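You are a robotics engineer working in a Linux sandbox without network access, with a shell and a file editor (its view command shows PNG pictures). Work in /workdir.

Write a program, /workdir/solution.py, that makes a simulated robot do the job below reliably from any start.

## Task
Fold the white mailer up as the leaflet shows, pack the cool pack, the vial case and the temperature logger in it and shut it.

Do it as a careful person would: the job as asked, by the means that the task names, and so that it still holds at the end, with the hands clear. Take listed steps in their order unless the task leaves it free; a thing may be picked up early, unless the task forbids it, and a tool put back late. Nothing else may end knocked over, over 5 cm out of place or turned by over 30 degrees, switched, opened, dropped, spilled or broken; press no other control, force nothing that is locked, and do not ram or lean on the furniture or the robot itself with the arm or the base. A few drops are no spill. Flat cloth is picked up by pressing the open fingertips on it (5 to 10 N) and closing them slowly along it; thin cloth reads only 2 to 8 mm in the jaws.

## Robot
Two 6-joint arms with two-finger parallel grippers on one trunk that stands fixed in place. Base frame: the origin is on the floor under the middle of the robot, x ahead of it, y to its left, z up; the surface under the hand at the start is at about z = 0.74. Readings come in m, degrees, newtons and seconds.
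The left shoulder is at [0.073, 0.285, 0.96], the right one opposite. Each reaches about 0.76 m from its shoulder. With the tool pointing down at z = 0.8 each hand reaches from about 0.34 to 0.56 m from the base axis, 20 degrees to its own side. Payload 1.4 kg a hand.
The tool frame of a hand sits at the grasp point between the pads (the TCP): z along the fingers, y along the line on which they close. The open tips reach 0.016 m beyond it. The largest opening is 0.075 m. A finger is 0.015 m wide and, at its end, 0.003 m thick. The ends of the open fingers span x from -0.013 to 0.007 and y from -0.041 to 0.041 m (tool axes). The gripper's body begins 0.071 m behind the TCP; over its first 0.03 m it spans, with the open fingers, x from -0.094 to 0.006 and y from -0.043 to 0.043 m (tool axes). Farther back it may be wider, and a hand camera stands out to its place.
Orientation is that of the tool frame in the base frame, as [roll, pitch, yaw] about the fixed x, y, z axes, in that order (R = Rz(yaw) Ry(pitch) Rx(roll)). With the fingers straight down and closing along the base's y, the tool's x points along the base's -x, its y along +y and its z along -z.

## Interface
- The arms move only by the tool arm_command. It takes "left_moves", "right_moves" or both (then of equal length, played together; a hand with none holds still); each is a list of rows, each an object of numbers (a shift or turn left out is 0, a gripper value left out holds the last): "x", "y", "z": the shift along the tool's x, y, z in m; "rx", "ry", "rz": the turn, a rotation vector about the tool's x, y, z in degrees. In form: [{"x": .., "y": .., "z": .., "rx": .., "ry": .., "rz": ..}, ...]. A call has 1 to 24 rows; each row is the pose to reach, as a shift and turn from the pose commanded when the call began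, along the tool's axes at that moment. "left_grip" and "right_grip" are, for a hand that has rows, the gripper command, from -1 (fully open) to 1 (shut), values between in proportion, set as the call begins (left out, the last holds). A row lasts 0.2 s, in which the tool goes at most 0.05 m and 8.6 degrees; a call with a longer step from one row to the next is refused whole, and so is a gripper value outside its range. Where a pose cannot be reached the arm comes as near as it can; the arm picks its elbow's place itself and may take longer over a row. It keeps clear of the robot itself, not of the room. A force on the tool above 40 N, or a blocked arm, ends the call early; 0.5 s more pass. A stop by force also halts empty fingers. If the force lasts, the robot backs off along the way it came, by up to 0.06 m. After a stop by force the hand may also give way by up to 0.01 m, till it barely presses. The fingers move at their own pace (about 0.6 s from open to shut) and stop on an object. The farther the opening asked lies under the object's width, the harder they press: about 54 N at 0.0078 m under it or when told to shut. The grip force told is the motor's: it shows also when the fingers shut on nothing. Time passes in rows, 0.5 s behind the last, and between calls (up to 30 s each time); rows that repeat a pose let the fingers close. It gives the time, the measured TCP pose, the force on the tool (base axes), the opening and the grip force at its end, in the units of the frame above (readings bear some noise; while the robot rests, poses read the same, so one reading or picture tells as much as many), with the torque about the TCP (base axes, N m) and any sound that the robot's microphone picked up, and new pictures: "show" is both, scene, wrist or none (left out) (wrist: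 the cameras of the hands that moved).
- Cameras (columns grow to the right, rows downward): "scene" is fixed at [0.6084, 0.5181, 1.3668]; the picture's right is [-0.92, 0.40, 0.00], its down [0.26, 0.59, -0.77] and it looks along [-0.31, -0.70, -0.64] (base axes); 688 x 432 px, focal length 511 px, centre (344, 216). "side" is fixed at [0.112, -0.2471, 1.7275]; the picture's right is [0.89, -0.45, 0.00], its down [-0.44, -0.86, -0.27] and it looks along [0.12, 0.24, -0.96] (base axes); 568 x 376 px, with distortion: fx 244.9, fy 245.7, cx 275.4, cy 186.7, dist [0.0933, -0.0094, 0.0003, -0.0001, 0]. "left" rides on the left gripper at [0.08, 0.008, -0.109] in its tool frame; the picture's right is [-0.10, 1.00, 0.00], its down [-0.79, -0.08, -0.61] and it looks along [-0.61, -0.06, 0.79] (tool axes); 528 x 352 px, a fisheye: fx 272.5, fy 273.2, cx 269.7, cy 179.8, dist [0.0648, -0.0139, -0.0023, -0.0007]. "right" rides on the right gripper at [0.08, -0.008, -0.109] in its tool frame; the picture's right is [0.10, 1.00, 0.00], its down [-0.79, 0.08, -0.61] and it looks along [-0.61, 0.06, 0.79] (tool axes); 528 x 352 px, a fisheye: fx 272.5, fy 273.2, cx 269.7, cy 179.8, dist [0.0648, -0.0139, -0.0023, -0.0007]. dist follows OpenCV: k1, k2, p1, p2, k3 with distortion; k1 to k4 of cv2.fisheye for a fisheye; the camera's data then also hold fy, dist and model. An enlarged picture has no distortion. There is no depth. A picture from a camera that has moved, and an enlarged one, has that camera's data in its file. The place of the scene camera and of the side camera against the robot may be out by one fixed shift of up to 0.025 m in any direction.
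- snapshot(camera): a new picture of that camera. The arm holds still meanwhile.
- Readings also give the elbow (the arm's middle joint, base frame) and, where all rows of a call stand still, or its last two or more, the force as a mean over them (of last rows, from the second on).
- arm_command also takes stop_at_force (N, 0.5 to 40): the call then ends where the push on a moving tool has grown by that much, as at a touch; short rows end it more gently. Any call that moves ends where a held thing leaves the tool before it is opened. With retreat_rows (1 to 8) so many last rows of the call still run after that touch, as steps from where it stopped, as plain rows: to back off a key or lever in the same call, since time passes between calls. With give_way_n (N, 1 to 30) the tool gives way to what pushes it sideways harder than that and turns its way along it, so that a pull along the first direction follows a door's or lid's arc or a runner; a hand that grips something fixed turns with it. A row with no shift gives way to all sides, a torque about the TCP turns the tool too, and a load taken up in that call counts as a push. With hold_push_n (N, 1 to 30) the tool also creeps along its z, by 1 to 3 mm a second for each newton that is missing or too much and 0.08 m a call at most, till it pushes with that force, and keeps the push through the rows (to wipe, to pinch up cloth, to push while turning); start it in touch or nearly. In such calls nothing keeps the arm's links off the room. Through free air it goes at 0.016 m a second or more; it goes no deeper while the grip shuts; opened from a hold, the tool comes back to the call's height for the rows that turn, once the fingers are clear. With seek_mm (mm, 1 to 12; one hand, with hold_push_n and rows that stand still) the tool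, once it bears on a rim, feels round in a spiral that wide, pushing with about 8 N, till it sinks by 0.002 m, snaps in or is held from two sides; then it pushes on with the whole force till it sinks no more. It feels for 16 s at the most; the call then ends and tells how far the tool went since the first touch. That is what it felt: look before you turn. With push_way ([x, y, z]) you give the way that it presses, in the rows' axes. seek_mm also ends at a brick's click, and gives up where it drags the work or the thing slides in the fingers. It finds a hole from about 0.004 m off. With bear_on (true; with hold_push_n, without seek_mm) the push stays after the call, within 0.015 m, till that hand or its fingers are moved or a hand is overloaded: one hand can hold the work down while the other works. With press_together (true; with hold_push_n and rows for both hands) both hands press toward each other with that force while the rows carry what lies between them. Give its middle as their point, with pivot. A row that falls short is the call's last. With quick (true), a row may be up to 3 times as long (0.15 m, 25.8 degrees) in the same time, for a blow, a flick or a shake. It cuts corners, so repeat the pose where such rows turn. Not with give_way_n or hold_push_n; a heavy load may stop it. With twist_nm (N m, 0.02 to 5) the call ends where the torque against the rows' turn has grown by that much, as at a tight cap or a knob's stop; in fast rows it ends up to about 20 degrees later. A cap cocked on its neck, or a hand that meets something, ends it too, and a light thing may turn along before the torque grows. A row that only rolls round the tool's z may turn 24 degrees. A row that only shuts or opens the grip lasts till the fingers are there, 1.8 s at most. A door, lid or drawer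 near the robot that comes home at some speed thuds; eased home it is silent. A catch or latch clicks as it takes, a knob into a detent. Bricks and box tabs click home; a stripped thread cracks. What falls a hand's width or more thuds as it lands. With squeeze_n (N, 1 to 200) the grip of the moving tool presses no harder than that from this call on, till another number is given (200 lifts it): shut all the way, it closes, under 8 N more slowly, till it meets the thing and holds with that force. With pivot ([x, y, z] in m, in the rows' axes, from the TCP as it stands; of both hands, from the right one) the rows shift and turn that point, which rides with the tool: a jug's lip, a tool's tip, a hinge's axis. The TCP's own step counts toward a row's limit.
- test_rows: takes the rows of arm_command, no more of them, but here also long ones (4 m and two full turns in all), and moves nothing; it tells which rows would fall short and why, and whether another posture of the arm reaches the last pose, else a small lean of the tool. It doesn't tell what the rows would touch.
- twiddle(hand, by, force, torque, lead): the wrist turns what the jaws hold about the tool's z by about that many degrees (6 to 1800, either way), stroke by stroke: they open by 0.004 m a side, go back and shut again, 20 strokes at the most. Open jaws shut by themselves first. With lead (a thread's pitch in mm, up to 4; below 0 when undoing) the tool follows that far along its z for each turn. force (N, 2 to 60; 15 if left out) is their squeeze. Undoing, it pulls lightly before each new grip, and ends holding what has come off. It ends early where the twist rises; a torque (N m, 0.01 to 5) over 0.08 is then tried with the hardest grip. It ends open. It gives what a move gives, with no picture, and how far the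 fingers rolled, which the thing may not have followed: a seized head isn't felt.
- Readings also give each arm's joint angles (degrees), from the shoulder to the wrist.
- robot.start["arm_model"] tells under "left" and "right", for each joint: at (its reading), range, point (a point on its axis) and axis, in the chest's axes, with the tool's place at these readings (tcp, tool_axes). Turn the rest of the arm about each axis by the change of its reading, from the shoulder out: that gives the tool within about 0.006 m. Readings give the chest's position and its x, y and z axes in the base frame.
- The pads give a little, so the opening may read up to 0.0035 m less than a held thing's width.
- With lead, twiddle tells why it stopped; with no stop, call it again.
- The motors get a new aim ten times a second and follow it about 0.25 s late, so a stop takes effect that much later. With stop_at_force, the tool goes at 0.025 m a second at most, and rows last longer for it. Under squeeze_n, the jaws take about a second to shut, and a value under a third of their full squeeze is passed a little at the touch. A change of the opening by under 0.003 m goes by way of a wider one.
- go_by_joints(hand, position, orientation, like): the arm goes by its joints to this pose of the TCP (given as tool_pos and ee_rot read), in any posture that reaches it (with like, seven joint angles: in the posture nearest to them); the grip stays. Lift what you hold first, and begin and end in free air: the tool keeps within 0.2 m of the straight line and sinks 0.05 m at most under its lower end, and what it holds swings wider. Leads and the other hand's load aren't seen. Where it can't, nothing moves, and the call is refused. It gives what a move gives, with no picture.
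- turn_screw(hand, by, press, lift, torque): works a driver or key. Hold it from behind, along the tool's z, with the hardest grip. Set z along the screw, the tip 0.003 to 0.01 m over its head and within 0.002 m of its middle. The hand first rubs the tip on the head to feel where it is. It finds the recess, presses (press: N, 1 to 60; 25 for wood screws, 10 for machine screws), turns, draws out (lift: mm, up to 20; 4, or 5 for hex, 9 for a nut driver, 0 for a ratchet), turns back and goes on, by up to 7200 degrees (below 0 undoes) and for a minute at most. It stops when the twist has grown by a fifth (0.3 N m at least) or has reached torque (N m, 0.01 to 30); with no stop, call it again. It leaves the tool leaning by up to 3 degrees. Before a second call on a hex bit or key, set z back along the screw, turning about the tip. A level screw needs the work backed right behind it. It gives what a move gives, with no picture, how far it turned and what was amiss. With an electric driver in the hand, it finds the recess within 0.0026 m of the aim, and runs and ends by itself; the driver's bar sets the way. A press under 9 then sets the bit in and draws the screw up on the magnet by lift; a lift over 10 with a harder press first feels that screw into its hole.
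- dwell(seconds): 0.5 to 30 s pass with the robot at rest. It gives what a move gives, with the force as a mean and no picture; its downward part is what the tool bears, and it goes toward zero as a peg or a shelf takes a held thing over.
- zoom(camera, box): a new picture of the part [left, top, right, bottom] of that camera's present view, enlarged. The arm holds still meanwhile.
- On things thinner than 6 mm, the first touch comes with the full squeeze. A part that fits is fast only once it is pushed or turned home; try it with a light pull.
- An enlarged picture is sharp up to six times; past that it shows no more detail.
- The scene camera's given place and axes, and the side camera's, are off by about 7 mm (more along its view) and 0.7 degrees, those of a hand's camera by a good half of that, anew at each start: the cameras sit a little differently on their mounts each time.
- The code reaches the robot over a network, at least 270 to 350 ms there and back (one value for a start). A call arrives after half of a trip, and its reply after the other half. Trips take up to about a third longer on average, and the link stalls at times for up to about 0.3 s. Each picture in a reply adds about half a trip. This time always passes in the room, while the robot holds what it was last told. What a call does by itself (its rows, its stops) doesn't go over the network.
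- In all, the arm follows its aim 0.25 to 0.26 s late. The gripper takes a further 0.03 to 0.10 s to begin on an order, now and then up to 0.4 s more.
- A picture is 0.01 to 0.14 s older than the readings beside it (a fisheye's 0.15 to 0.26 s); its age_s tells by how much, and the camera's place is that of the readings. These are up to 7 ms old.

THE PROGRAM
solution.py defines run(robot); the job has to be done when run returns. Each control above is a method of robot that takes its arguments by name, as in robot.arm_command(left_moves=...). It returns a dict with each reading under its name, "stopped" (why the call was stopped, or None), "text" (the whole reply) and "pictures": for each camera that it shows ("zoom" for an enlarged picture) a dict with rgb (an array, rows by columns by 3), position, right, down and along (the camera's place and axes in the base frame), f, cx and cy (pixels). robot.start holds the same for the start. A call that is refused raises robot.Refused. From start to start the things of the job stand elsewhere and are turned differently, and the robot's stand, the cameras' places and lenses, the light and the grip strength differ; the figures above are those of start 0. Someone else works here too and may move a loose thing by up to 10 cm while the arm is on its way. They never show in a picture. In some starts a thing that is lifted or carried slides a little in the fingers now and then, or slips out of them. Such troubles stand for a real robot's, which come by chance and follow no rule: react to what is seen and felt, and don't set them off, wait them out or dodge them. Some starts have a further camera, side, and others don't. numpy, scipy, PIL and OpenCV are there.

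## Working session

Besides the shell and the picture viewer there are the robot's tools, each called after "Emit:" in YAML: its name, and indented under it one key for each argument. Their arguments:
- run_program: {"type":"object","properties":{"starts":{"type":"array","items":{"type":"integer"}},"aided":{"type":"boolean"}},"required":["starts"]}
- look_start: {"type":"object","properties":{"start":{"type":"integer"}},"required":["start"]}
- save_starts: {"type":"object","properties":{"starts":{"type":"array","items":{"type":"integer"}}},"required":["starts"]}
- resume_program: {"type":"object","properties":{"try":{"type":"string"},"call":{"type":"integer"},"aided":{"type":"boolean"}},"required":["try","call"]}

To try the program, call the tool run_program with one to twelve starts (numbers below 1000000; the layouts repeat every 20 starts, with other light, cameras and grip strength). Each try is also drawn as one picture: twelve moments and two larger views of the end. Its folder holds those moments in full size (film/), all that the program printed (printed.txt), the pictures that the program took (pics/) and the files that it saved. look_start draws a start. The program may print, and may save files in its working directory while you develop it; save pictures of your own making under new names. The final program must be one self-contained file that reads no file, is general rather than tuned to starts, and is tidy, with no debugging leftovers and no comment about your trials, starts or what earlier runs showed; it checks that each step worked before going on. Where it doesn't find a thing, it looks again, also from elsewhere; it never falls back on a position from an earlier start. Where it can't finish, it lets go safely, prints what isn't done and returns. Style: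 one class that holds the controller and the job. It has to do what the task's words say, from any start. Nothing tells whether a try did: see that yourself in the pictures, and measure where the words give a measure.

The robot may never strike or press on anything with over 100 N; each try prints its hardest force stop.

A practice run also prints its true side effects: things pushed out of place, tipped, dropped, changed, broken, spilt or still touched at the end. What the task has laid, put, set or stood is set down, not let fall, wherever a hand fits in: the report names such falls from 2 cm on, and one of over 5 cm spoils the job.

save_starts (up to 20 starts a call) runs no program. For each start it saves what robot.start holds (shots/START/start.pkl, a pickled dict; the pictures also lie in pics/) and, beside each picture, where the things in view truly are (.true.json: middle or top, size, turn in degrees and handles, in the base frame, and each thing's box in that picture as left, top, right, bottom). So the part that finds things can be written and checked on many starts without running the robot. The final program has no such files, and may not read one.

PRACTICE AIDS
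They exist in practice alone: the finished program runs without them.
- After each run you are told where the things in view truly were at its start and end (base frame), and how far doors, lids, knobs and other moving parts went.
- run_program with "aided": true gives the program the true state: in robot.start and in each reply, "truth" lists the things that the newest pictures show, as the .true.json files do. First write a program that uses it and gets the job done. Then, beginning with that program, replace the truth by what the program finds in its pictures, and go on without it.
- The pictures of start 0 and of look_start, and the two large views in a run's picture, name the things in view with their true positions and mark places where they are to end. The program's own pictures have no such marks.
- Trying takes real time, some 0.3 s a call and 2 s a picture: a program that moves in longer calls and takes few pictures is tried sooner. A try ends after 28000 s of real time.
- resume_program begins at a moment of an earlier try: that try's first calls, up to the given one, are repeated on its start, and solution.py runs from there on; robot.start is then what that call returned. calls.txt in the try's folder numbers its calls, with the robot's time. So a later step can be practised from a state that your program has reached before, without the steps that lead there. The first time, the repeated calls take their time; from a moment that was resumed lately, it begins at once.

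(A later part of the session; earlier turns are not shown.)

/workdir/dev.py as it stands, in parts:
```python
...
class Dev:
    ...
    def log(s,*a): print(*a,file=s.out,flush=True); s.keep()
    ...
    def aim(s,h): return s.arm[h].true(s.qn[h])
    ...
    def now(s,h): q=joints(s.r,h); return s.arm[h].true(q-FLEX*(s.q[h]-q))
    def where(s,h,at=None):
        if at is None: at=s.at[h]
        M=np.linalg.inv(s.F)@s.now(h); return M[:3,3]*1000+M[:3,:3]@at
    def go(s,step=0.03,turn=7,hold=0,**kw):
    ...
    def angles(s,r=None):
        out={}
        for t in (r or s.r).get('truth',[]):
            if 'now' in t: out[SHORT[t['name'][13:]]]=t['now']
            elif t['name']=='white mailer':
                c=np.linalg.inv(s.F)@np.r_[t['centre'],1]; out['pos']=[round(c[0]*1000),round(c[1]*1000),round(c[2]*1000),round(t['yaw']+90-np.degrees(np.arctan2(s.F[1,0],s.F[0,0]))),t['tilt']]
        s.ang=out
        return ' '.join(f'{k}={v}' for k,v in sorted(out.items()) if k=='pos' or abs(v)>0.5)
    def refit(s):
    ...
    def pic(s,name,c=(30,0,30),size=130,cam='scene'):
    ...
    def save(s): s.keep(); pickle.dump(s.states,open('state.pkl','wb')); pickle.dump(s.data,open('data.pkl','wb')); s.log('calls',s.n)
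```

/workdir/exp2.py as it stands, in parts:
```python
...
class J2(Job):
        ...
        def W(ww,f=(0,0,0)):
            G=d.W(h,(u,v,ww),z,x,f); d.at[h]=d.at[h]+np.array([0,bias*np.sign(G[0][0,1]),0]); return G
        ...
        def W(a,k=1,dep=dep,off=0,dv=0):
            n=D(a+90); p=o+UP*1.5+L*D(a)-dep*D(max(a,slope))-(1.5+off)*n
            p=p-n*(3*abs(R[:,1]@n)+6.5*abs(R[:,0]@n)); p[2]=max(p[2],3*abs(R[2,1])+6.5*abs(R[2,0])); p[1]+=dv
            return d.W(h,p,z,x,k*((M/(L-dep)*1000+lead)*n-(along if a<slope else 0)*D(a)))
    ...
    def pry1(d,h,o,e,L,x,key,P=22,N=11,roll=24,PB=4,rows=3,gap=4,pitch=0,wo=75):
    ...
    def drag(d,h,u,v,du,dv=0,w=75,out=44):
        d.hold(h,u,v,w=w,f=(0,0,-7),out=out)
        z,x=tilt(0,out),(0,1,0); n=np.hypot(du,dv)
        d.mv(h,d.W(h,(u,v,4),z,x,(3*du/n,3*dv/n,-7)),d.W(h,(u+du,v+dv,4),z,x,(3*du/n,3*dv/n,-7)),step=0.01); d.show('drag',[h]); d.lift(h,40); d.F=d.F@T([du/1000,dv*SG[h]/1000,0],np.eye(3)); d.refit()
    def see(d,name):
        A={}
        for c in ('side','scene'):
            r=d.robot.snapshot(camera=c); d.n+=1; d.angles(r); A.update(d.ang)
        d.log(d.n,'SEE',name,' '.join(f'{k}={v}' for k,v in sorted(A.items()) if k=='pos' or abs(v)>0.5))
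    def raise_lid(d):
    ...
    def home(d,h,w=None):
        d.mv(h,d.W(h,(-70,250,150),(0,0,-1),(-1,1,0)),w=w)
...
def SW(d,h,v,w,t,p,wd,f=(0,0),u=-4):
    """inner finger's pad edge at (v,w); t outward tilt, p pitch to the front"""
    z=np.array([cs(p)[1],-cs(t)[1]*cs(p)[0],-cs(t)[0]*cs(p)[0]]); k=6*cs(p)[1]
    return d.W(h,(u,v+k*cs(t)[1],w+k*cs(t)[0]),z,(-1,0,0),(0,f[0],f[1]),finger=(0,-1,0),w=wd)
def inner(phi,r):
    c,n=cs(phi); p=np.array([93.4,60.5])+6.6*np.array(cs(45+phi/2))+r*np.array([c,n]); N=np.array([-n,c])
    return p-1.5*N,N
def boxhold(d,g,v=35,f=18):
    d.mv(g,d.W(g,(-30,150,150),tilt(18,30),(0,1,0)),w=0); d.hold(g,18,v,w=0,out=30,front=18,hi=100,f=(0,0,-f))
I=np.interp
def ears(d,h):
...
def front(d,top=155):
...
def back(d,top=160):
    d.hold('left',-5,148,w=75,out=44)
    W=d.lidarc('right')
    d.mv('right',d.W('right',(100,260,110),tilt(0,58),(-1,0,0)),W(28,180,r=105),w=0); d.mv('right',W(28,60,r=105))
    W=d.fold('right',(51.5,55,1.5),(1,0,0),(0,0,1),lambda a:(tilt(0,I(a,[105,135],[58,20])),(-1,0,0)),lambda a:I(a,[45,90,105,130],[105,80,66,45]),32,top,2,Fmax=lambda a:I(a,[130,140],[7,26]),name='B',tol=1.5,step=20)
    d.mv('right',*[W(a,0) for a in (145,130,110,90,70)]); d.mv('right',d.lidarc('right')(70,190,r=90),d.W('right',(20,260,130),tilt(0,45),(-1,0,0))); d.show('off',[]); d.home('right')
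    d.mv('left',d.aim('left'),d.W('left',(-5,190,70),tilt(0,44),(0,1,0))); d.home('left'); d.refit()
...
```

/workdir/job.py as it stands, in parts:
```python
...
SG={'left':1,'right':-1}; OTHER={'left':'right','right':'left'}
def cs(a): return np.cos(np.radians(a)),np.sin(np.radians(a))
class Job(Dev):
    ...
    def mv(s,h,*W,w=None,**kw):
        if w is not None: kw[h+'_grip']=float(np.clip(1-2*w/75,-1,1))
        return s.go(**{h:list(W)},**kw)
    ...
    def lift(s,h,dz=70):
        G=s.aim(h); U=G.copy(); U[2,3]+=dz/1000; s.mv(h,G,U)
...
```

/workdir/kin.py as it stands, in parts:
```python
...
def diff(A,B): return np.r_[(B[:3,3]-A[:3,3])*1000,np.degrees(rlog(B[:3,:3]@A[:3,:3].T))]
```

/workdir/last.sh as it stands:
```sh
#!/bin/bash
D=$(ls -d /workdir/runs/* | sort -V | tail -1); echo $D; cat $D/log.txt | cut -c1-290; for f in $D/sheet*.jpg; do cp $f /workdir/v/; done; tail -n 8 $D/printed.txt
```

```bash
cd /workdir; cat kin.py body.py look.py fake.py
```

```text
import numpy as np
from scipy.spatial.transform import Rotation as Rot
def rv(v): return Rot.from_rotvec(v).as_matrix()
def rlog(R): return Rot.from_matrix(R).as_rotvec()
def T(p,R):
    M=np.eye(4); M[:3,:3]=R; M[:3,3]=p; return M
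def axrot(a,t):
    K=np.array([[0,-a[2],a[1]],[a[2],0,-a[0]],[-a[1],a[0],0]])
    return np.eye(3)+np.sin(t)*K+(1-np.cos(t))*K@K
IDX=[0,1,3,4,5,6]
class Kin:
    def __init__(s,m):
        s.q0=np.radians(m['at'])[IDX]; s.lim=np.radians(m['range'])[IDX]
        s.pt=np.array(m['point'])[IDX]+[0,0,0.96]; s.ax=np.array(m['axis'])[IDX]; s.ax/=np.linalg.norm(s.ax,axis=1)[:,None]
        s.T0=T(np.array(m['tcp'])+[0,0,0.96],Rot.from_matrix(np.array(m['tool_axes']).T).as_matrix())
    def chain(s,q):
        M=np.eye(4); P=[];A=[];Ms=[]
        for p,a,d in zip(s.pt,s.ax,q-s.q0):
            P.append(M[:3,:3]@p+M[:3,3]); A.append(M[:3,:3]@a)
            R=axrot(a,d); M=M@T(p-R@p,R); Ms.append(M)
        return M@s.T0,np.array(P),np.array(A),Ms
    def fk(s,q): return s.chain(q)[0]
    def jac(s,q):
        M,P,A,_=s.chain(q)
        return M,np.vstack([np.cross(A,M[:3,3]-P).T,A.T])
    def ik(s,G,q=None,clip=False):
        q=(s.q0 if q is None else q).copy()
        for _ in range(60):
            M,J=s.jac(q); e=np.r_[G[:3,3]-M[:3,3],rlog(G[:3,:3]@M[:3,:3].T)*0.2]; J[3:]*=0.2
            if np.linalg.norm(e)<1e-5: break
            d=np.linalg.solve(J.T@J+1e-5*np.eye(6),J.T@e); q+=d*min(1,0.3/np.abs(d).max())
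            q[2]=max(q[2],0.5)
            if clip: q=np.clip(q,s.lim[:,0],s.lim[:,1])
        return q,np.linalg.norm(e)
def ori(z,x):
    z=np.array(z,float); z/=np.linalg.norm(z); x=np.array(x,float); x-=z*(x@z); x/=np.linalg.norm(x)
    return np.stack([x,np.cross(z,x),z],1)
DOWN=np.diag([-1.,1,-1])
def rz(d): return axrot([0,0,1],np.radians(d))
def ry(d): return axrot([0,1,0],np.radians(d))
def rx(d): return axrot([1,0,0],np.radians(d))
def read(r,h): return T(r[h+'_tool_pos'],Rot.from_euler('xyz',r[h+'_ee_rot'],degrees=True).as_matrix())
def joints(r,h): return np.radians(r[h+'_joint angles'])[IDX]
def interp(A,B,t): return T(A[:3,3]+(B[:3,3]-A[:3,3])*t,A[:3,:3]@rv(rlog(A[:3,:3].T@B[:3,:3])*t))
def diff(A,B): return np.r_[(B[:3,3]-A[:3,3])*1000,np.degrees(rlog(B[:3,:3]@A[:3,:3].T))]
import numpy as np
from kin import *
def seg(a,b,r,n): return np.c_[np.linspace(a,b,n),np.full(n,r)]
def finger_pts(w,fine=True):
    P=[]
    for d in ([0,4,9,15,21,28,36,44,52,60,68,76,83] if fine else [0,15,28,44,58,70,83]):
        th=np.interp(d,[0,28,68],[3,7,24]); x0=np.interp(d,[0,50,60,70],[-8,-53,-70,-95]); x1=np.interp(d,[0,30],[5,7])
        for x in np.linspace(x0,x1,max(2,int((x1-x0)/(9 if fine else 16))+2)):
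            for s in (-1,1):
                P.append([x,s*(w/2+th),16-d]); P.append([x,s*w/2,16-d])
    return np.array(P)/1000
def hand_spheres(h,w):
    F=finger_pts(w,False); S=[np.c_[F,np.zeros(len(F))]]
    for x in (-0.082,-0.044,-0.006): S.append(seg([x,-0.034,-0.080],[x,0.034,-0.080],0.013,5))
    S.append(seg([-0.044,0,-0.11],[-0.044,0,-0.17],0.032,4))
    S.append(seg([-0.08,0,-0.11],[-0.08,0,-0.115],0.02,1))
    y=0.008 if h=='left' else -0.008
    S.append(seg([-0.02,0,-0.135],[0.085,y,-0.122],0.008,8)); S.append([[0.089,y,-0.121,0.022]])
    return np.vstack(S)
def arm_spheres(K,q,h,w):
    M,P,A,Ms=K.chain(q); S=hand_spheres(h,w); S[:,:3]=S[:,:3]@M[:3,:3].T+M[:3,3]
    c=M[:3,:3]@[-0.0433,0,-0.1668]+M[:3,3]
    up=np.cross(A[2],P[3]-P[2]); up/=np.linalg.norm(up); up*=np.sign(up[2])
    L=[seg(P[1],P[2],0.042,8),seg(P[2]+up*0.055,P[3],0.036,9),seg(P[3]-A[3]*0.02,P[3]+A[3]*0.02,0.038,2),seg(P[3],c,0.033,3),seg(c,c+(P[4]-c)/np.linalg.norm(P[4]-c)*0.06,0.033,3)]
    return np.vstack([S]+L)
def gap(A,B):
    return (np.linalg.norm(A[:,None,:3]-B[None,:,:3],axis=2)-A[:,None,3]-B[None,:,3]).min()
def platform_gap(S):
    S=S[np.r_[0:len(S)-25,len(S)-12:len(S)]]
    return (np.linalg.norm(np.maximum(0,np.maximum([-0.14,-0.43,0.80]-S[:,:3],S[:,:3]-[0.15,0.43,0.855])),axis=1)-S[:,3]).min()
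# draws planned hand poses with the mailer (three orthographic views)
import numpy as np, cv2, body, mail
from kin import *
def dense_hand(w):
    P=[]
    for d in np.arange(0,84,3.):
        th=np.interp(d,[0,28,68],[3,7,24]); x0=np.interp(d,[0,50,60,70],[-8,-53,-70,-95])
        for x in np.linspace(x0,5,int((5-x0)/3)+2):
            for s in (-1,1): P+=[[x,s*(w/2+th),16-d,0],[x,s*w/2,16-d,0]]
    return np.array(P)
def spheres(d,h,q=None,w=None):
    q=d.qn[h] if q is None else q; a=d.arm[h]; w=d.w[h] if w is None else w
    S=body.arm_spheres(a.K,q+a.x[:6]+a.sag(q),h,w); S=S[S[:,3]>0]
    B=np.linalg.inv(d.F)@T(a.x[6:9],rv(a.x[9:12])); S[:,:3]=S[:,:3]@B[:3,:3].T+B[:3,3]; S*=1000
    M=np.linalg.inv(d.F)@a.true(q); Fp=dense_hand(w); Fp[:,:3]=Fp[:,:3]@M[:3,:3].T+M[:3,3]*1000
    return np.vstack([Fp,S]),M
def near(d,h,ang,q=None,w=None,lim=8):
    S,M=spheres(d,h,q,w); out=[]
    for k,(g,i) in mail.clearance(S,ang).items():
        if g<lim: out.append((k,round(g),tuple(np.round((S[i,:3]-M[:3,3]*1000)@M[:3,:3]).astype(int).tolist())))
    low=(S[:,2]-S[:,3]); i=low.argmin()
    if low[i]<lim and S[i,3]>0: out.append(('table',round(low[i])))
    return out
def draw(d,ang,hands=('left','right'),name=''):
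    ims=[]
    for A,c in (([[1,0,0],[0,0,-1]],(230,300)),([[0,-1,0],[0,0,-1]],(230,300)),([[0,-1,0],[-1,0,0]],(230,165))):
        im=np.full((330,460,3),255,np.uint8); A=np.array(A)*1.0; pr=lambda X:np.round(X@A.T+c).astype(np.int32)
        for h,col in zip(('left','right'),((200,120,0),(0,140,0))):
            if h not in hands: continue
            S,_=spheres(d,h)
            for p,r in zip(pr(S[:,:3]),S[:,3]): cv2.circle(im,tuple(map(int,p)),int(r),col,1)
        for k,M in mail.frames(ang).items():
            P=mail.PAN[k][3]; cv2.polylines(im,[pr(np.c_[P,np.full(len(P),1.5)]@M[:3,:3].T+M[:3,3])],True,(0,0,255),1)
        cv2.putText(im,name,(5,20),0,0.6,(0,0,0),1); ims.append(im)
    return np.hstack(ims)
# offline dry run of an experiment: checks limits and gaps
import sys,pickle,importlib,os; sys.path.insert(0,'/workdir')
from dev import *
class Fake:
    class Refused(Exception): pass
    def __init__(s,start=9):
        s.start=pickle.load(open(f'/workdir/shots/{start}/start.pkl','rb')); s.K={h:Kin(s.start['arm_model'][h]) for h in H}; s.q={h:joints(s.start,h) for h in H}; s.r={k:v for k,v in s.start.items()}; s.r['stopped']=None
        s.r={k:v for k,v in s.r.items() if k.startswith(('left_','right_','stopped'))}; s.r['truth']=[]
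    def arm_command(s,**a):
        for h in H:
            if h+'_moves' in a:
                M=s.K[h].fk(s.q[h])
                for m in a[h+'_moves']: s.q[h],e=s.K[h].ik(M@T([m['x'],m['y'],m['z']],rv(np.radians([m['rx'],m['ry'],m['rz']]))),s.q[h])
                s.r[h+'_joint angles']=list(np.insert(np.degrees(s.q[h]),2,0))
        return dict(s.r)
    def zoom(s,**a): return dict(pictures=dict(zoom=dict(rgb=np.zeros((432,688,3),np.uint8))))
    def snapshot(s,camera): return dict(pictures={camera:dict(rgb=np.zeros((432,688,3),np.uint8))})
    def dwell(s,**a): return dict(s.r)
if __name__=='__main__':
    os.makedirs('/tmp/fk',exist_ok=True); os.chdir('/tmp/fk')
    import dev; oi=dev.Dev.__init__
    def ni(s,robot,*a,**k):
        oi(s,robot,*a,**k); robot.q=dict(s.q)
    dev.Dev.__init__=ni
    import solution; solution.run(Fake())
    L=open('log.txt').read().split('\n')
    seen={}
    for i,l in enumerate(L):
        if l.startswith(('LIMIT','GAP','PLAT')): seen[l[:3],next((x[:20] for x in L[i:] if x[:1].isdigit()),'')]=l
    for k in list(seen)[:8]: print(k[1],'>>',seen[k][:70])
    for l in L:
        if l.startswith('NEAR'): print(l[:170])
    print(L[-2])
```

```bash
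cd /workdir; cat > solution.py <<'E'
import sys; sys.path.insert(0,'/workdir')
from exp2 import *
def run(robot):
    d=J2(robot)
    d.go(left=d.W('left',(0,250,150),(0,0,-1),(-1,1,0)),right=d.W('right',(0,250,150),(0,0,-1),(-1,0,0)),left_grip=1,right_grip=1)
    d.see('a')
    d.pry1('right',(-25,159,0),(0,1,0),57.5,(-1,0,0),'Ri',N=10,P=22,roll=38,rows=4); d.home('right')
    d.pry1('left',(-25,159,0),(0,1,0),57.5,(-1,0,0),'Li',N=10,P=22,roll=38,rows=4); d.home('left')
    d.raise_lid(); d.home('right'); d.lift('left'); d.refit()
    d.drag('left',0,20,60,out=25); d.home('left'); d.see('dragged')
    front(d); d.see('front'); d.save()
    back(d); d.see('back'); d.save()
    ears(d,'right'); d.see('earsR'); d.save()
    ears(d,'left'); d.see('earsL'); d.pic('ears',(0,0,30),130)
    d.save()
E
python3 fake.py; ls start0/pics; cat shots/9/pics/*scene.true.json | head -c 3000
```

```text
119 Lbe to 10 F 1.2  >> LIMIT left [ 7.7 86.5 28.9 69.3 35.9  3.1] 0.02013082638444217
calls 145
000_left.json
000_left.png
000_right.json
000_right.png
000_scene.json
000_scene.png
000_side.json
000_side.png
{"time_s": 0.0, "things": [{"name": "white mailer", "centre": [0.355, 0.002, 0.741], "size": [0.186, 0.103, 0.003], "yaw": -94.0, "tilt": 0, "foot_top_z": [0.74, 0.743], "box": [252, 195, 348, 273]}, {"name": "cool pack", "centre": [0.512, 0.362, 0.748], "size": [0.044, 0.072, 0.017], "yaw": 169.0, "tilt": 0, "foot_top_z": [0.74, 0.757]}, {"name": "white mailer inside", "top": [0.359, 0.002, 0.743], "size": [0.142, 0.076], "yaw": -94.0}, {"name": "vial case", "centre": [0.294, -0.297, 0.749], "size": [0.036, 0.07, 0.018], "yaw": 171.0, "tilt": 0, "foot_top_z": [0.74, 0.758], "box": [335, 340, 380, 395]}, {"name": "temperature logger", "centre": [0.497, -0.34, 0.748], "size": [0.028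, 0.058, 0.016], "yaw": 153.0, "tilt": 0, "foot_top_z": [0.74, 0.756], "box": [481, 311, 512, 350]}, {"name": "white mailer left front ear", "centre": [0.284, 0.12, 0.741], "handles": [[0.289, 0.137, 0.741]], "moves": "turns", "axis": [1.0, -0.07, 0.0], "pivot": [0.28, 0.098, 0.741], "now": -0.0, "shut_open": [90.0, 0.0], "box": [220, 197, 251, 218]}, {"name": "white mailer left outer wall", "centre": [0.364, 0.125, 0.741], "moves": "turns", "axis": [1.0, -0.07, 0.0], "pivot": [0.362, 0.095, 0.741], "now": -0.0, "shut_open": [90.0, 0.0], "box": [242, 179, 305, 209]}, {"name": "white mailer left wall top", "centre": [0.367, 0.157, 0.741], "moves": "turns", "axis": [1.0, -0.07, 0.0], "pivot": [0.366, 0.154, 0.741], "now": -0.0, "shut_open": [90.0, 0.0], "box": [243, 178, 292, 191]}, {"name": "white mailer left inner wall", "centre": [0.369, 0.189, 0.741], "handles": [[0.371, 0.211, 0.741]], "moves": "turns", "axis": [1.0, -0.07, 0.0], "pivot": [0.367, 0.161, 0.741], "now": -0.0, "shut_open": [90.0, 0.0], "box": [236, 164, 290, 190]}, {"name": "white mailer front wall", "centre": [0.275, 0.008, 0.741], "moves": "turns", "axis": [0.07, 1.0, 0.0], "pivot": [0.304, 0.006, 0.741], "now": 0.0, "shut_open": [90.0, 0.0], "box": [221, 210, 289, 283]}, {"name": "white mailer right wall top", "centre": [0.344, -0.153, 0.741], "moves": "turns", "axis": [-1.0, 0.07, 0.0], "pivot": [0.344, -0.15, 0.741], "now": -0.0, "shut_open": [90.0, 0.0], "box": [306, 278, 365, 299]}, {"name": "white mailer right inner wall", "centre": [0.342, -0.185, 0.741], "handles": [[0.34, -0.207, 0.741]], "moves": "turns", "axis": [-1.0, 0.07, 0.0], "pivot": [0.344, -0.157, 0.741], "now": -0.0, "shut_open": [90.0, 0.0], "box": [307, 280, 381, 326]}, {"name": "white mailer right outer wall", "centre": [0.346, -0.121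, 0.741], "moves": "turns", "axis": [-1.0, 0.07, 0.0], "pivot": [0.349, -0.091, 0.741], "now": -0.0, "shut_open": [90.0, 0.0], "box": [290, 254, 366, 299]}, {"name": "white mailer right front ear", "centre": [0.268, -0.104, 0.741], "handles": [[0.27, -0.122, 0.741]], "moves": "turns", "axis": [-1.0, 0.07, 0.0], "pivot": [0.267, -0.082, 0.741], "now": -0.0, "shut_open": [90.0, 0.0], "box": [255, 272, 297, 300]}, {"name": "white mailer left back ear", "centre": [0.443, 0.108, 0.741], "handles": [[0.44
```

Emit:
run_program:
  starts: [9]
  aided: true

```text
start 9: the program crashed; ended at 274 s after 136 calls; force stops 0; side effects: sm box is still touched; picture: runs/036_start9/film.png
truly, at the start (base frame, m): white mailer middle [0.355, 0.002, 0.741], turned -94.0 degrees; cool pack middle [0.512, 0.362, 0.748], turned 169.0 degrees; white mailer inside top [0.359, 0.002, 0.743], turned -94.0 degrees; vial case middle [0.294, -0.297, 0.749], turned 171.0 degrees; temperature logger middle [0.497, -0.34, 0.748], turned 153.0 degrees; white mailer left front ear middle [0.284, 0.12, 0.741], turned to -0.0 degrees (shut 90.0, open 0.0); white mailer left outer wall middle [0.364, 0.125, 0.741], turned to -0.0 degrees (shut 90.0, open 0.0); white mailer left wall top middle [0.367, 0.157, 0.741], turned to -0.0 degrees (shut 90.0, open 0.0); white mailer left inner wall middle [0.369, 0.189, 0.741], turned to -0.0 degrees (shut 90.0, open 0.0); white mailer front wall middle [0.275, 0.008, 0.741], turned to 0.0 degrees (shut 90.0, open 0.0); white mailer right wall top middle [0.344, -0.153, 0.741], turned to -0.0 degrees (shut 90.0, open 0.0); white mailer right inner wall middle [0.342, -0.185, 0.741], turned to -0.0 degrees (shut 90.0, open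 0.0); white mailer right outer wall middle [0.346, -0.121, 0.741], turned to -0.0 degrees (shut 90.0, open 0.0); white mailer right front ear middle [0.268, -0.104, 0.741], turned to -0.0 degrees (shut 90.0, open 0.0); white mailer left back ear middle [0.443, 0.108, 0.741], turned to 0.0 degrees (shut 90.0, open 0.0); white mailer right back ear middle [0.427, -0.116, 0.741], turned to 0.0 degrees (shut 90.0, open 0.0)
truly, at the end (base frame, m): white mailer middle [0.401, -0.006, 0.741], turned -96.0 degrees; cool pack middle [0.512, 0.362, 0.748], turned 169.0 degrees; white mailer inside top [0.405, -0.007, 0.743], turned -96.0 degrees; vial case middle [0.294, -0.297, 0.749], turned 171.0 degrees; temperature logger middle [0.497, -0.34, 0.748], turned 153.0 degrees; white mailer right back ear middle [0.426, -0.1, 0.774], turned to 87.5 degrees (shut 90.0, open 0.0); white mailer right front ear middle [0.358, -0.095, 0.772], turned to 80.5 degrees (shut 90.0, open 0.0); white mailer back wall middle [0.458, -0.012, 0.771], turned to 78.2 degrees (shut 90.0, open 0.0); white mailer right outer wall middle [0.387, -0.128, 0.742], turned to 0.0 degrees (shut 90.0, open 0.0); white mailer front wall middle [0.346, 0.0, 0.77], turned to 82.6 degrees (shut 90.0, open 0.0); white mailer right wall top middle [0.384, -0.161, 0.742], turned to 0.6 degrees (shut 90.0, open 0.0); white mailer right lid wing middle [0.459, -0.116, 0.849], turned to 11.6 degrees (shut 90.0, open 0.0); white mailer lid middle [0.474, -0.014, 0.848], turned to 0.1 degrees (shut 90.0, open 0.0); white mailer right inner wall middle [0.38, -0.192, 0.75], turned to 15.8 degrees (shut 90.0, open 0.0); white mailer left back ear middle [0.481, 0.095, 0.767], turned to -31.5 degrees (shut 90.0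, open 0.0); white mailer left outer wall middle [0.414, 0.116, 0.742], turned to 0.1 degrees (shut 90.0, open 0.0)
truly, parts that move: white mailer left front ear turns from 90 (shut) to 0 (open) degrees: -0 at the start, -53.4 to 0.1 on the way, -32.1 at the end; white mailer left outer wall turns from 90 (shut) to 0 (open) degrees: -0 at the start, -0.2 to 4.6 on the way, 0.1 at the end; white mailer left wall top turns from 90 (shut) to 0 (open) degrees: -0 at the start, -0.2 to 1.9 on the way, 1 at the end; white mailer left inner wall turns from 90 (shut) to 0 (open) degrees: -0 at the start, -0 to 42.3 on the way, 16.4 at the end; white mailer front wall turns from 90 (shut) to 0 (open) degrees: 0 at the start, 0 to 154.3 on the way, 82.6 at the end; white mailer right wall top turns from 90 (shut) to 0 (open) degrees: -0 at the start, -0 to 9.6 on the way, 0.6 at the end; white mailer right inner wall turns from 90 (shut) to 0 (open) degrees: -0 at the start, -0 to 36.6 on the way, 15.8 at the end; white mailer right outer wall turns from 90 (shut) to 0 (open) degrees: -0 at the start, -0.3 to 0.1 on the way, 0 at the end
Traceback (most recent call last):
  File "solution.py", line 14, in run
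    ears(d,'left'); d.see('earsL'); d.pic('ears',(0,0,30),130)
    ~~~~^^^^^^^^^^
  File "/workdir/exp2.py", line 135, in ears
    d.mv(h,d.W(h,(60,230,100),tilt(0,54),(-1,0.1,0)),d.W(h,(95,170,30),tilt(-4,54),(-1,0.1,0)),W(-45,0,gap=8),w=0)
    ~~~~^^^^^^^^^^^^^^^^^^^^^^^^^^^^^^^^^^^^^^^^^^^^^^^^^^^^^^^^^^^^^^^^^^^^^^^^^^^^^^^^^^^^^^^^^^^^^^^^^^^^^^^^^^
  File "/workdir/job.py", line 12, in mv
    return s.go(**{h:list(W)},**kw)
           ~~~~^^^^^^^^^^^^^^^^^^^^
  File "/workdir/dev.py", line 82, in go
    s.r=s.robot.arm_command(**a,**kw); s.n+=1
        ~~~~~~~~~~~~~~~~~~~^^^^^^^^^^
Refused: row 14 steps farther than a row can; nothing moved
```

```bash
cd /workdir; ./last.sh | cut -c1-200
```

```text
/workdir/runs/036_start9
3 SEE a pos=[0, 0, 1, 0, 0]
12 Ri {'P': 22, 'N': 10, 'roll': 38} down [ -28.3 -160.2    2. ] w 68.9 60.1 f [-1.6  1.4 20.3] [-3.4 -3.1 22.5] mid 36.6 rest 15.8 | Ri=15.8 Rt=0.8 pos=[1, 3, 2, -1, 0]
22 Li {'P': 22, 'N': 10, 'roll': 38} down [-26.8 160.4   3. ] w 69.4 53.3 f [-0.7 -0.1 21.7] [-2.4  3.6 20.4] mid 42.3 rest 16.5 | Li=16.5 Ri=15.8 Rt=0.8 pos=[1, -4, 2, 1, 0]
31 Rw {'P': 20, 'N': 9, 'roll': 22} down [168.8 -79.    3.9] w 67.4 64.6 f [ 0.6 -0.3 18.9] [ 1.4  1.  19.2] mid 31.8 rest 10.6 | Li=16.5 Ri=15.8 Rt=0.8 Rw=10.6 pos=[0, -2, 2, -1, 0]
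34 hold | l [-24.8  60.4   7.7] e[0.2 0.3 3.8] f[-1.8  1.9 24.8] | Li=16.5 Rw=10.6 pos=[0, 0, 1, 0, 0]
39 15 | l [-25.1  60.1   7.9] e[-0.1  0.1  3.9] f[-2.6  1.4 25.6] r [161.1 -62.9  27.3] e[-3.5  2.6 -3. ] f[-2.6  0.7 -2. ] | B=14.4 Li=16.5 Rw=19.8 lid=6.2 pos=[0, 0, 1, 1, 0]
40 102 | l [-25.   60.1   7.9] e[0.  0.1 3.9] f[-1.6  1.6 25.8] r [ 28.3 -66.3 112.3] e[-2.7 -0.1 -2.8] f[ 4.4 -0.2  1.4] | B=99.5 Rw=13.1 lid=5.7 pos=[0, 0, 1, 0, 0]
41 out | l [-25.2  59.9   8. ] e[-0.2 -0.2  4.1] f[-1.2  1.8 25.8] r [ 135.9 -159.4   83.4] e[-0.5  0.6  1.4] f[-2.1  1.1 -0.2] | B=45.4 Li=16.5 Ri=15.8 Rt=0.7 Rw=13.1 pos=[0, 0, 1, 0, 0]
45 hold | l [-1.4 22.   6. ] e[-1.2  2.1  2. ] f[-0.3  0.3  6.4] | B=45.1 Li=16.5 lid=0.9 pos=[0, 0, 1, 0, 0]
46 drag | l [56.6 21.1  5.8] e[-3.3  1.3  1.8] f[-5.9  1.1  6.3] | B=40.2 Li=16.5 pos=[46, -2, 1, -1, 0]
50 SEE dragged Li=16.5 Ri=15.8 Rt=0.7 pos=[0, 0, 1, 0, 0]
58 F {'P': 22, 'N': 11, 'roll': 22} down [-54.  -31.2   2.3] w 69.9 68.1 f [ 1.  -1.  19.9] [-3.6 -1.3 21.2] mid 28.0 rest 8.3 | B=40.2 F=8.3 Li=16.5 Ri=15.8 Rt=0.7 pos=[-1, 0, 1, 0, 0]
61 hold | l [13.5 46.9  3.3] e[-3.1  2.2 -0.7] f[-0.4 -0.7 28.1] | B=40.2 F=8.4 Li=16.5 pos=[0, 0, 1, 0, 0]
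64 F to 28 F 4.5 -> a 25.1 r 59.5 side 2.7 [-4.9 -0.6 -3.1] F 23.6 [0, 0, 1, 0, 0]
65 F to 45 F 4.9 -> a 40.8 r 58.5 side 2.4 [-5.3  0.3 -2.1] F 40.5 [0, 0, 1, 0, 0]
66 F to 61 F 5.4 -> a 67.5 r 56.5 side 2.9 [-4.5 -0.2 -0.7] F 66.7 [0, 0, 1, 0, 0]
67 F to 87 F 4.6 -> a 90.9 r 55.1 side 2.7 [-3.  -0.6 -0.9] F 89.9 [0, 0, 1, 0, 0]
68 F to 111 F 4.1 -> a 111.3 r 54.5 side 3.1 [-4.5 -1.7  0.2] F 110.4 [0, 0, 1, 0, 0]
69 F to 131 F 4.0 -> a 130.3 r 53.9 side 2.0 [-3.4 -0.5  2.4] F 130.2 [0, 0, 1, 0, 0]
70 F to 150 F 4.5 -> a 141.0 r 53.1 side 2.2 [-5.6 -1.3  7.3] F 140.5 [0, 0, 1, 0, 0]
71 F to 155 F 9.6 -> a 146.1 r 53.1 side 1.8 [-5.7 -1.2 11.6] F 146.0 [0, 0, 1, 0, 0]
72 F to 155 F 18.5 -> a 155.1 r 53.9 side 1.1 [-4.4  1.5 13.1] F 154.3 [0, 0, 1, 0, 0]
73 off | | B=40.2 F=86.9 Lfe=-32.2 Li=16.5 Rfe=-32.2 pos=[0, 0, 1, 0, 0]
78 SEE front Lfe=-32.2 Li=16.5 Rfe=-32.2 Ri=15.8 Rt=0.6 Rw=12.8 pos=[0, 0, 1, 0, 0]
calls 78
80 hold | l [ -4.  147.5   8.5] e[ 0.9 -0.6  4.4] f[-2.2 -0.8 21.9] | B=40.2 F=86.9 Lfe=-32.2 Li=16.5 Lt=0.9 Rfe=-32.2 Ri=15.8 Rt=0.6 pos=[0, 0, 2, 0, 0]
83 B to 52 F 2.0 -> a 54.6 r 106.5 side -2.6 [ 4.9 -4.  -0.4] B 54.4 [0, 1, 12, 0, 6]
84 B to 75 F 1.3 -> a 75.5 r 88.6 side -0.2 [ 0.5  0.3 -1. ] B 75.3 [0, 1, 6, 0, 3]
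85 B to 96 F 1.0 -> a 89.2 r 77.7 side -1.8 [ 4.  -0.7  0.3] B 87.6 [-1, 1, 2, 0, 0]
86 B to 109 F 2.2 -> a 94.4 r 72.1 side -0.3 [ 4.7 -2.2  2.5] B 92.4 [-2, 0, 2, 0, 0]
87 B to 114 F 4.5 -> a 107.6 r 61.3 side 1.1 [ 4.1 -0.8  1.6] B 104.3 [-2, 0, 2, 0, 0]
88 B to 128 F 5.2 -> a 140.3 r 58.5 side -0.5 [ 1.5 -0.8  3. ] B 136.1 [-3, 0, 2, 0, 0]
89 B to 160 F 3.7 -> a 143.1 r 57.5 side 13.7 [ 0.4 -1.2  6.9] B 140.0 [-3, 0, 1, 0, 0]
90 B to 160 F 10.4 -> a 146.8 r 57.7 side 13.6 [ 2.3  1.3 11.7] B 143.6 [-3, 0, 1, 0, 0]
91 B to 160 F 16.0 -> a 151.9 r 57.9 side 13.5 [ 2.9  1.5 16. ] B 147.2 [-3, 0, 1, 0, 0]
92 B to 160 F 19.7 -> a 155.6 r 58.0 side 14.0 [ 6.4  2.1 17.8] B 150.0 [-3, 0, 1, 0, 0]
93 B to 160 F 21.9 -> a 157.3 r 57.7 side 14.7 [ 6.4  2.4 19.5] B 152.4 [-3, 0, 1, 0, 0]
94 B to 160 F 23.3 -> a 162.1 r 58.1 side 8.6 [ 7.5  0.4 20.7] B 156.6 [-3, 0, 1, -1, 0]
96 off | | B=100.0 F=78.3 Lbe=-31.5 Lfe=-32.1 Li=16.5 Lt=1.1 Lw=-6.3 Ri=15.8 Rt=0.6 Rw=8.9 pos=[-3, 0, 2, 0, 0]
101 SEE back Lbe=-31.5 Lfe=-32.1 Li=16.5 Lt=1.0 Lw=-6.0 Rfe=-32.1 Ri=15.8 Rt=0.6 Rw=8.9 pos=[0, 0, 1, 0, 0]
calls 101
  NOTE ['the left forearm leant on something, up to 8 N: ']
104 hold | l [20.5 46.4  6.5] e[2.5 1.1 2.5] f[ 0.4  0.6 18.5] | B=88.5 F=78.3 Lbe=-31.5 Lfe=-32.1 Li=16.5 Lt=1.0 Lw=-6.0 Rbe=-31.5 pos=[0, 0, 1, 0, 0]
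106 Rbe to 10 F 1.2 -> a 17.2 r 34.0 side -2.7 [ 3.9 -0.4 -2.6] Rbe 21.3 [0, 0, 1, 0, 0]
107 Rbe to 52 F 0.6 -> a 49.8 r 35.7 side -1.6 [ 1.6 -0.8 -0.8] Rbe 48.7 [0, 0, 1, 0, 0]
108 Rbe to 85 F 0.9 -> a 85.2 r 34.6 side -0.8 [ 1.7 -1.8  0.4] Rbe 83.0 [0, 0, 1, 0, 0]
109 Rbe to 102 F 0.8 -> a 101.8 r 34.5 side -0.8 [ 0.5 -1.1 -0.9] Rbe 98.6 [0, 0, 1, 0, 0]
112 Rbe to 75 F 1.0 -> a 87.2 r 31.7 side 1.3 [ 1.8  0.1 -1.2] Rbe 77.1 [0, 0, 1, 0, 0]
113 Rbe to 122 F 0.0 -> a 116.0 r 36.5 side -1.3 [ 0.4 -0.2 -1.4] Rbe 111.6 [0, 0, 1, 0, 0]
114 Rbe to 151 F 0.4 -> a 146.1 r 33.5 side -0.8 [-1.2 -1.2  0.8] Rbe 142.3 [0, 0, 1, 0, 0]
115 Rbe to 168 F 0.7 -> a 164.2 r 33.7 side -0.1 [-1.3 -2.4  0.6] Rbe 158.0 [0, 0, 1, 0, 0]
116 Rbe to 168 F 1.2 -> a 167.6 r 33.9 side 0.1 [-1.3 -1.   0.4] Rbe 160.6 [0, 0, 1, 0, 0]
120 Rfe to -5 F 1.2 -> a 2.3 r 35.1 side -3.1 [-1.1  0.5 -0.5] Rfe 5.1 [0, 0, 1, 0, 0]
121 Rfe to 37 F 0.8 -> a 31.8 r 36.2 side 0.8 [-2.2  0.5  0.4] Rfe 34.0 [0, 0, 1, 0, 0]
122 Rfe to 67 F 1.1 -> a 67.2 r 36.2 side -0.0 [ 0.3  0.2 -1.4] Rfe 67.6 [0, 0, 1, 0, 0]
123 Rfe to 102 F 1.1 -> a 102.9 r 35.7 side -0.5 [ 0.7 -1.3  0.7] Rfe 95.6 [0, 0, 1, 0, 0]
124 Rfe to 138 F 1.0 -> a 141.8 r 32.5 side 0.5 [-0.6 -1.5  0.3] Rfe 130.3 [0, 0, 1, 0, 0]
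125 Rfe to 164 F 0.7 -> a 166.9 r 35.8 side 2.5 [ 0.7 -0.8 -0.4] Rfe 155.1 [0, 0, 1, 0, 0]
128 done | | B=78.2 F=82.6 Lbe=-31.5 Lfe=-32.1 Li=16.4 Lt=1.0 Lw=-6.1 Rbe=87.5 Rfe=80.5 pos=[0, 0, 1, 0, 0]
132 SEE earsR Lfe=-32.1 Li=16.4 Lt=1.0 Lw=-6.1 Rbe=87.5 Rfe=80.5 Ri=15.8 Rt=0.6 Rw=11.6 pos=[0, 0, 1, 0, 0]
calls 132
135 hold | r [ 17.2 -44.3   6.2] e[-0.8  0.8  2.2] f[-0.8  0.3 18.1] | B=78.2 F=82.6 Lbe=-31.5 Rbe=87.5 Rfe=80.5 Ri=15.8 Rt=0.6 Rw=11.6 pos=[0, 0, 1, 0, 0]
LIMIT left [ -6.7  70.2  40.7  88.7  38.  -20.8] 1.2324263753842885e-07
LIMIT left [ -0.9  85.4  28.9  88.3  37.  -13.8] 0.04252029821941636
LIMIT left [  0.9  92.   28.9  92.   36.8 -11.6] 0.1038282681710741
LIMIT left [ 3.5 88.6 28.9 82.3 36.3 -7.2] 0.05646349970738832
LIMIT left [ 6.2 86.  28.9 74.5 36.  -2.8] 0.018705188700342965
    s.r=s.robot.arm_command(**a,**kw); s.n+=1
        ~~~~~~~~~~~~~~~~~~~^^^^^^^^^^
           ~~~~~~~~~~~~^^
Refused: row 14 steps farther than a row can; nothing moved
cp: cannot stat '/workdir/runs/036_start9/sheet*.jpg': No such file or directory
```

```bash
cd /workdir
cat >> exp2.py <<'E'
def side2(d,h,r0=14,U=28,PP=48):
    g=OTHER[h]; S=h[0].upper()
    def sh(n):
        d.angles(); d.log(d.n,n,d.where(h),diff(d.aim(h),d.now(h))[:3],np.array(d.r[h+'_wrist_force']),'w',round(d.r[h+'_gripper_width']*1000,1),*[f'{k}={d.ang.get(k)}' for k in ('F','B',S+'o',S+'t',S+'i','pos')],*[f'{k}:{v}' for k,v in d.r.items() if 'sound' in k or 'hear' in k])
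    pic=lambda n: d.pic(n,(0,90*SG[h],40),100)
    boxhold(d,g)
    d.mv(h,SW(d,h,250,80,58,12,0,u=10),SW(d,h,235,6,58,12,0,u=10),w=0); d.mv(h,SW(d,h,208,3,58,12,0,u=10),step=0.012)
    P=lambda a,R,t,p,wd=0,f=1,u=10: SW(d,h,93.4+R*cs(a)[0],1.5+R*cs(a)[1],t,p,wd,(-f*cs(a)[1],f*cs(a)[0]),u=u)
    d.mv(h,P(12,108,58,12),P(30,102,52,24,u=15),P(40,100,46,32,u=20),step=0.02)
    d.mv(h,P(55,96,44,40,64,u=24),w=64,hold=2)
    d.mv(h,P(70,88,42,42,64,u=U),P(88,78,42,42,64,2,u=U),step=0.02); sh('90')
    for phi,r,t,wd,f in ((125,r0,42,64,4),(150,r0,42,64,4.5),(172,r0+4,40,64,4.5),(180,38,38,61,2.5),(195,40,32,54,2.5),(215,40,24,44,2.5),(235,42,15,33,2),(252,44,7,22,1),(266,44,0,12,0)):
        p,N=inner(phi,r); p=p-N*3*max(0,cs(phi+t-90)[0])
        d.mv(h,SW(d,h,*p,t,I(phi,[200,260],[42,PP]),wd,f*N-[3*(phi>175),0],u=U),w=wd,step=0.012,hold=1,squeeze_n=15); sh(str(phi))
    d.mv(h,SW(d,h,85.3,16,0,PP,9.6,(-2,0),u=U),w=0,hold=4); sh('pinch'); pic('pinch')
    for f in (10,18,26):
        d.mv(h,SW(d,h,85.3,8,0,PP,9.6,(-2,-f),u=U),step=0.012,hold=2); sh('press%d'%f)
    pic('pressed')
    d.mv(h,SW(d,h,85.3,16,0,PP,9.6,(0,0),u=U),w=max(30,d.r[h+'_gripper_width']*1000+15),hold=2,squeeze_n=200); sh('open'); d.lift(h,70); d.home(h); d.lift(g,100); d.home(g); d.refit()
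E
cat > solution.py <<'E'
import sys; sys.path.insert(0,'/workdir')
from exp2 import *
def run(robot):
    d=J2(robot,state=('036_start9',132)); d.model=dict(F=83,B=80,Rfe=85,Rbe=88,Lfe=-32,Lbe=-32,Rw=11)
    side2(d,'right'); d.see('side'); d.pic('end',(0,-60,30),100)
    d.save()
E
python3 fake.py
```

```text
154 press26 [ -96.8  >> PLATFORM 5
calls 163
```

```bash
cd /workdir; sed -i 's/for f in (10,18,26):/for f in (8,14,20):/' exp2.py; python3 fake.py
```

```text
calls 163
```

Emit:
resume_program:
  try: "runs/036_start9"
  call: 132
  aided: true

```text
start 9: the program ran to its end; ended at 325 s after 31 calls; force stops 0; side effects: none; picture: runs/037_start9/film.png
truly, at the start (base frame, m): white mailer middle [0.355, 0.002, 0.741], turned -94.0 degrees; cool pack middle [0.512, 0.362, 0.748], turned 169.0 degrees; white mailer inside top [0.359, 0.002, 0.743], turned -94.0 degrees; vial case middle [0.294, -0.297, 0.749], turned 171.0 degrees; temperature logger middle [0.497, -0.34, 0.748], turned 153.0 degrees; white mailer left front ear middle [0.284, 0.12, 0.741], turned to -0.0 degrees (shut 90.0, open 0.0); white mailer left outer wall middle [0.364, 0.125, 0.741], turned to -0.0 degrees (shut 90.0, open 0.0); white mailer left wall top middle [0.367, 0.157, 0.741], turned to -0.0 degrees (shut 90.0, open 0.0); white mailer left inner wall middle [0.369, 0.189, 0.741], turned to -0.0 degrees (shut 90.0, open 0.0); white mailer front wall middle [0.275, 0.008, 0.741], turned to 0.0 degrees (shut 90.0, open 0.0); white mailer right wall top middle [0.344, -0.153, 0.741], turned to -0.0 degrees (shut 90.0, open 0.0); white mailer right inner wall middle [0.342, -0.185, 0.741], turned to -0.0 degrees (shut 90.0, open 0.0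); white mailer right outer wall middle [0.346, -0.121, 0.741], turned to -0.0 degrees (shut 90.0, open 0.0); white mailer right front ear middle [0.268, -0.104, 0.741], turned to -0.0 degrees (shut 90.0, open 0.0); white mailer left back ear middle [0.443, 0.108, 0.741], turned to 0.0 degrees (shut 90.0, open 0.0); white mailer right back ear middle [0.427, -0.116, 0.741], turned to 0.0 degrees (shut 90.0, open 0.0)
truly, at the end (base frame, m): white mailer middle [0.403, -0.003, 0.741], turned -97.0 degrees; cool pack middle [0.512, 0.362, 0.748], turned 169.0 degrees; white mailer inside top [0.407, -0.003, 0.743], turned -97.0 degrees; vial case middle [0.294, -0.297, 0.749], turned 171.0 degrees; temperature logger middle [0.497, -0.34, 0.748], turned 153.0 degrees; white mailer right wall top middle [0.389, -0.132, 0.791], turned to 38.0 degrees (shut 90.0, open 0.0); white mailer left inner wall middle [0.425, 0.183, 0.751], turned to 16.4 degrees (shut 90.0, open 0.0); white mailer left front ear middle [0.349, 0.113, 0.767], turned to -32.0 degrees (shut 90.0, open 0.0); white mailer right inner wall middle [0.392, -0.106, 0.805], turned to 68.3 degrees (shut 90.0, open 0.0); white mailer left wall top middle [0.421, 0.152, 0.742], turned to 1.0 degrees (shut 90.0, open 0.0); white mailer right lid wing middle [0.456, -0.112, 0.85], turned to 11.6 degrees (shut 90.0, open 0.0); white mailer right front ear middle [0.359, -0.092, 0.773], turned to 80.5 degrees (shut 90.0, open 0.0); white mailer right outer wall middle [0.391, -0.114, 0.765], turned to 51.5 degrees (shut 90.0, open 0.0); white mailer left lid wing middle [0.486, 0.092, 0.849], turned to -6.1 degrees (shut 90.0, open 0.0); white mailer left outer wall middle [0.417, 0.119, 0.742], turned to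 0.3 degrees (shut 90.0, open 0.0); white mailer right back ear middle [0.427, -0.097, 0.773], turned to 87.5 degrees (shut 90.0, open 0.0)
truly, parts that move: white mailer left front ear turns from 90 (shut) to 0 (open) degrees: -0 at the start, -53.4 to 0.1 on the way, -32 at the end; white mailer left outer wall turns from 90 (shut) to 0 (open) degrees: -0 at the start, -0.2 to 4.6 on the way, 0.3 at the end; white mailer left wall top turns from 90 (shut) to 0 (open) degrees: -0 at the start, -0.2 to 1.9 on the way, 1 at the end; white mailer left inner wall turns from 90 (shut) to 0 (open) degrees: -0 at the start, -0 to 42.3 on the way, 16.4 at the end; white mailer front wall turns from 90 (shut) to 0 (open) degrees: 0 at the start, 0 to 154.3 on the way, 81.1 at the end; white mailer right wall top turns from 90 (shut) to 0 (open) degrees: -0 at the start, -0 to 71.5 on the way, 38 at the end; white mailer right inner wall turns from 90 (shut) to 0 (open) degrees: -0 at the start, -0 to 116.3 on the way, 68.3 at the end; white mailer right outer wall turns from 90 (shut) to 0 (open) degrees: -0 at the start, -0.3 to 91.1 on the way, 51.5 at the end
```

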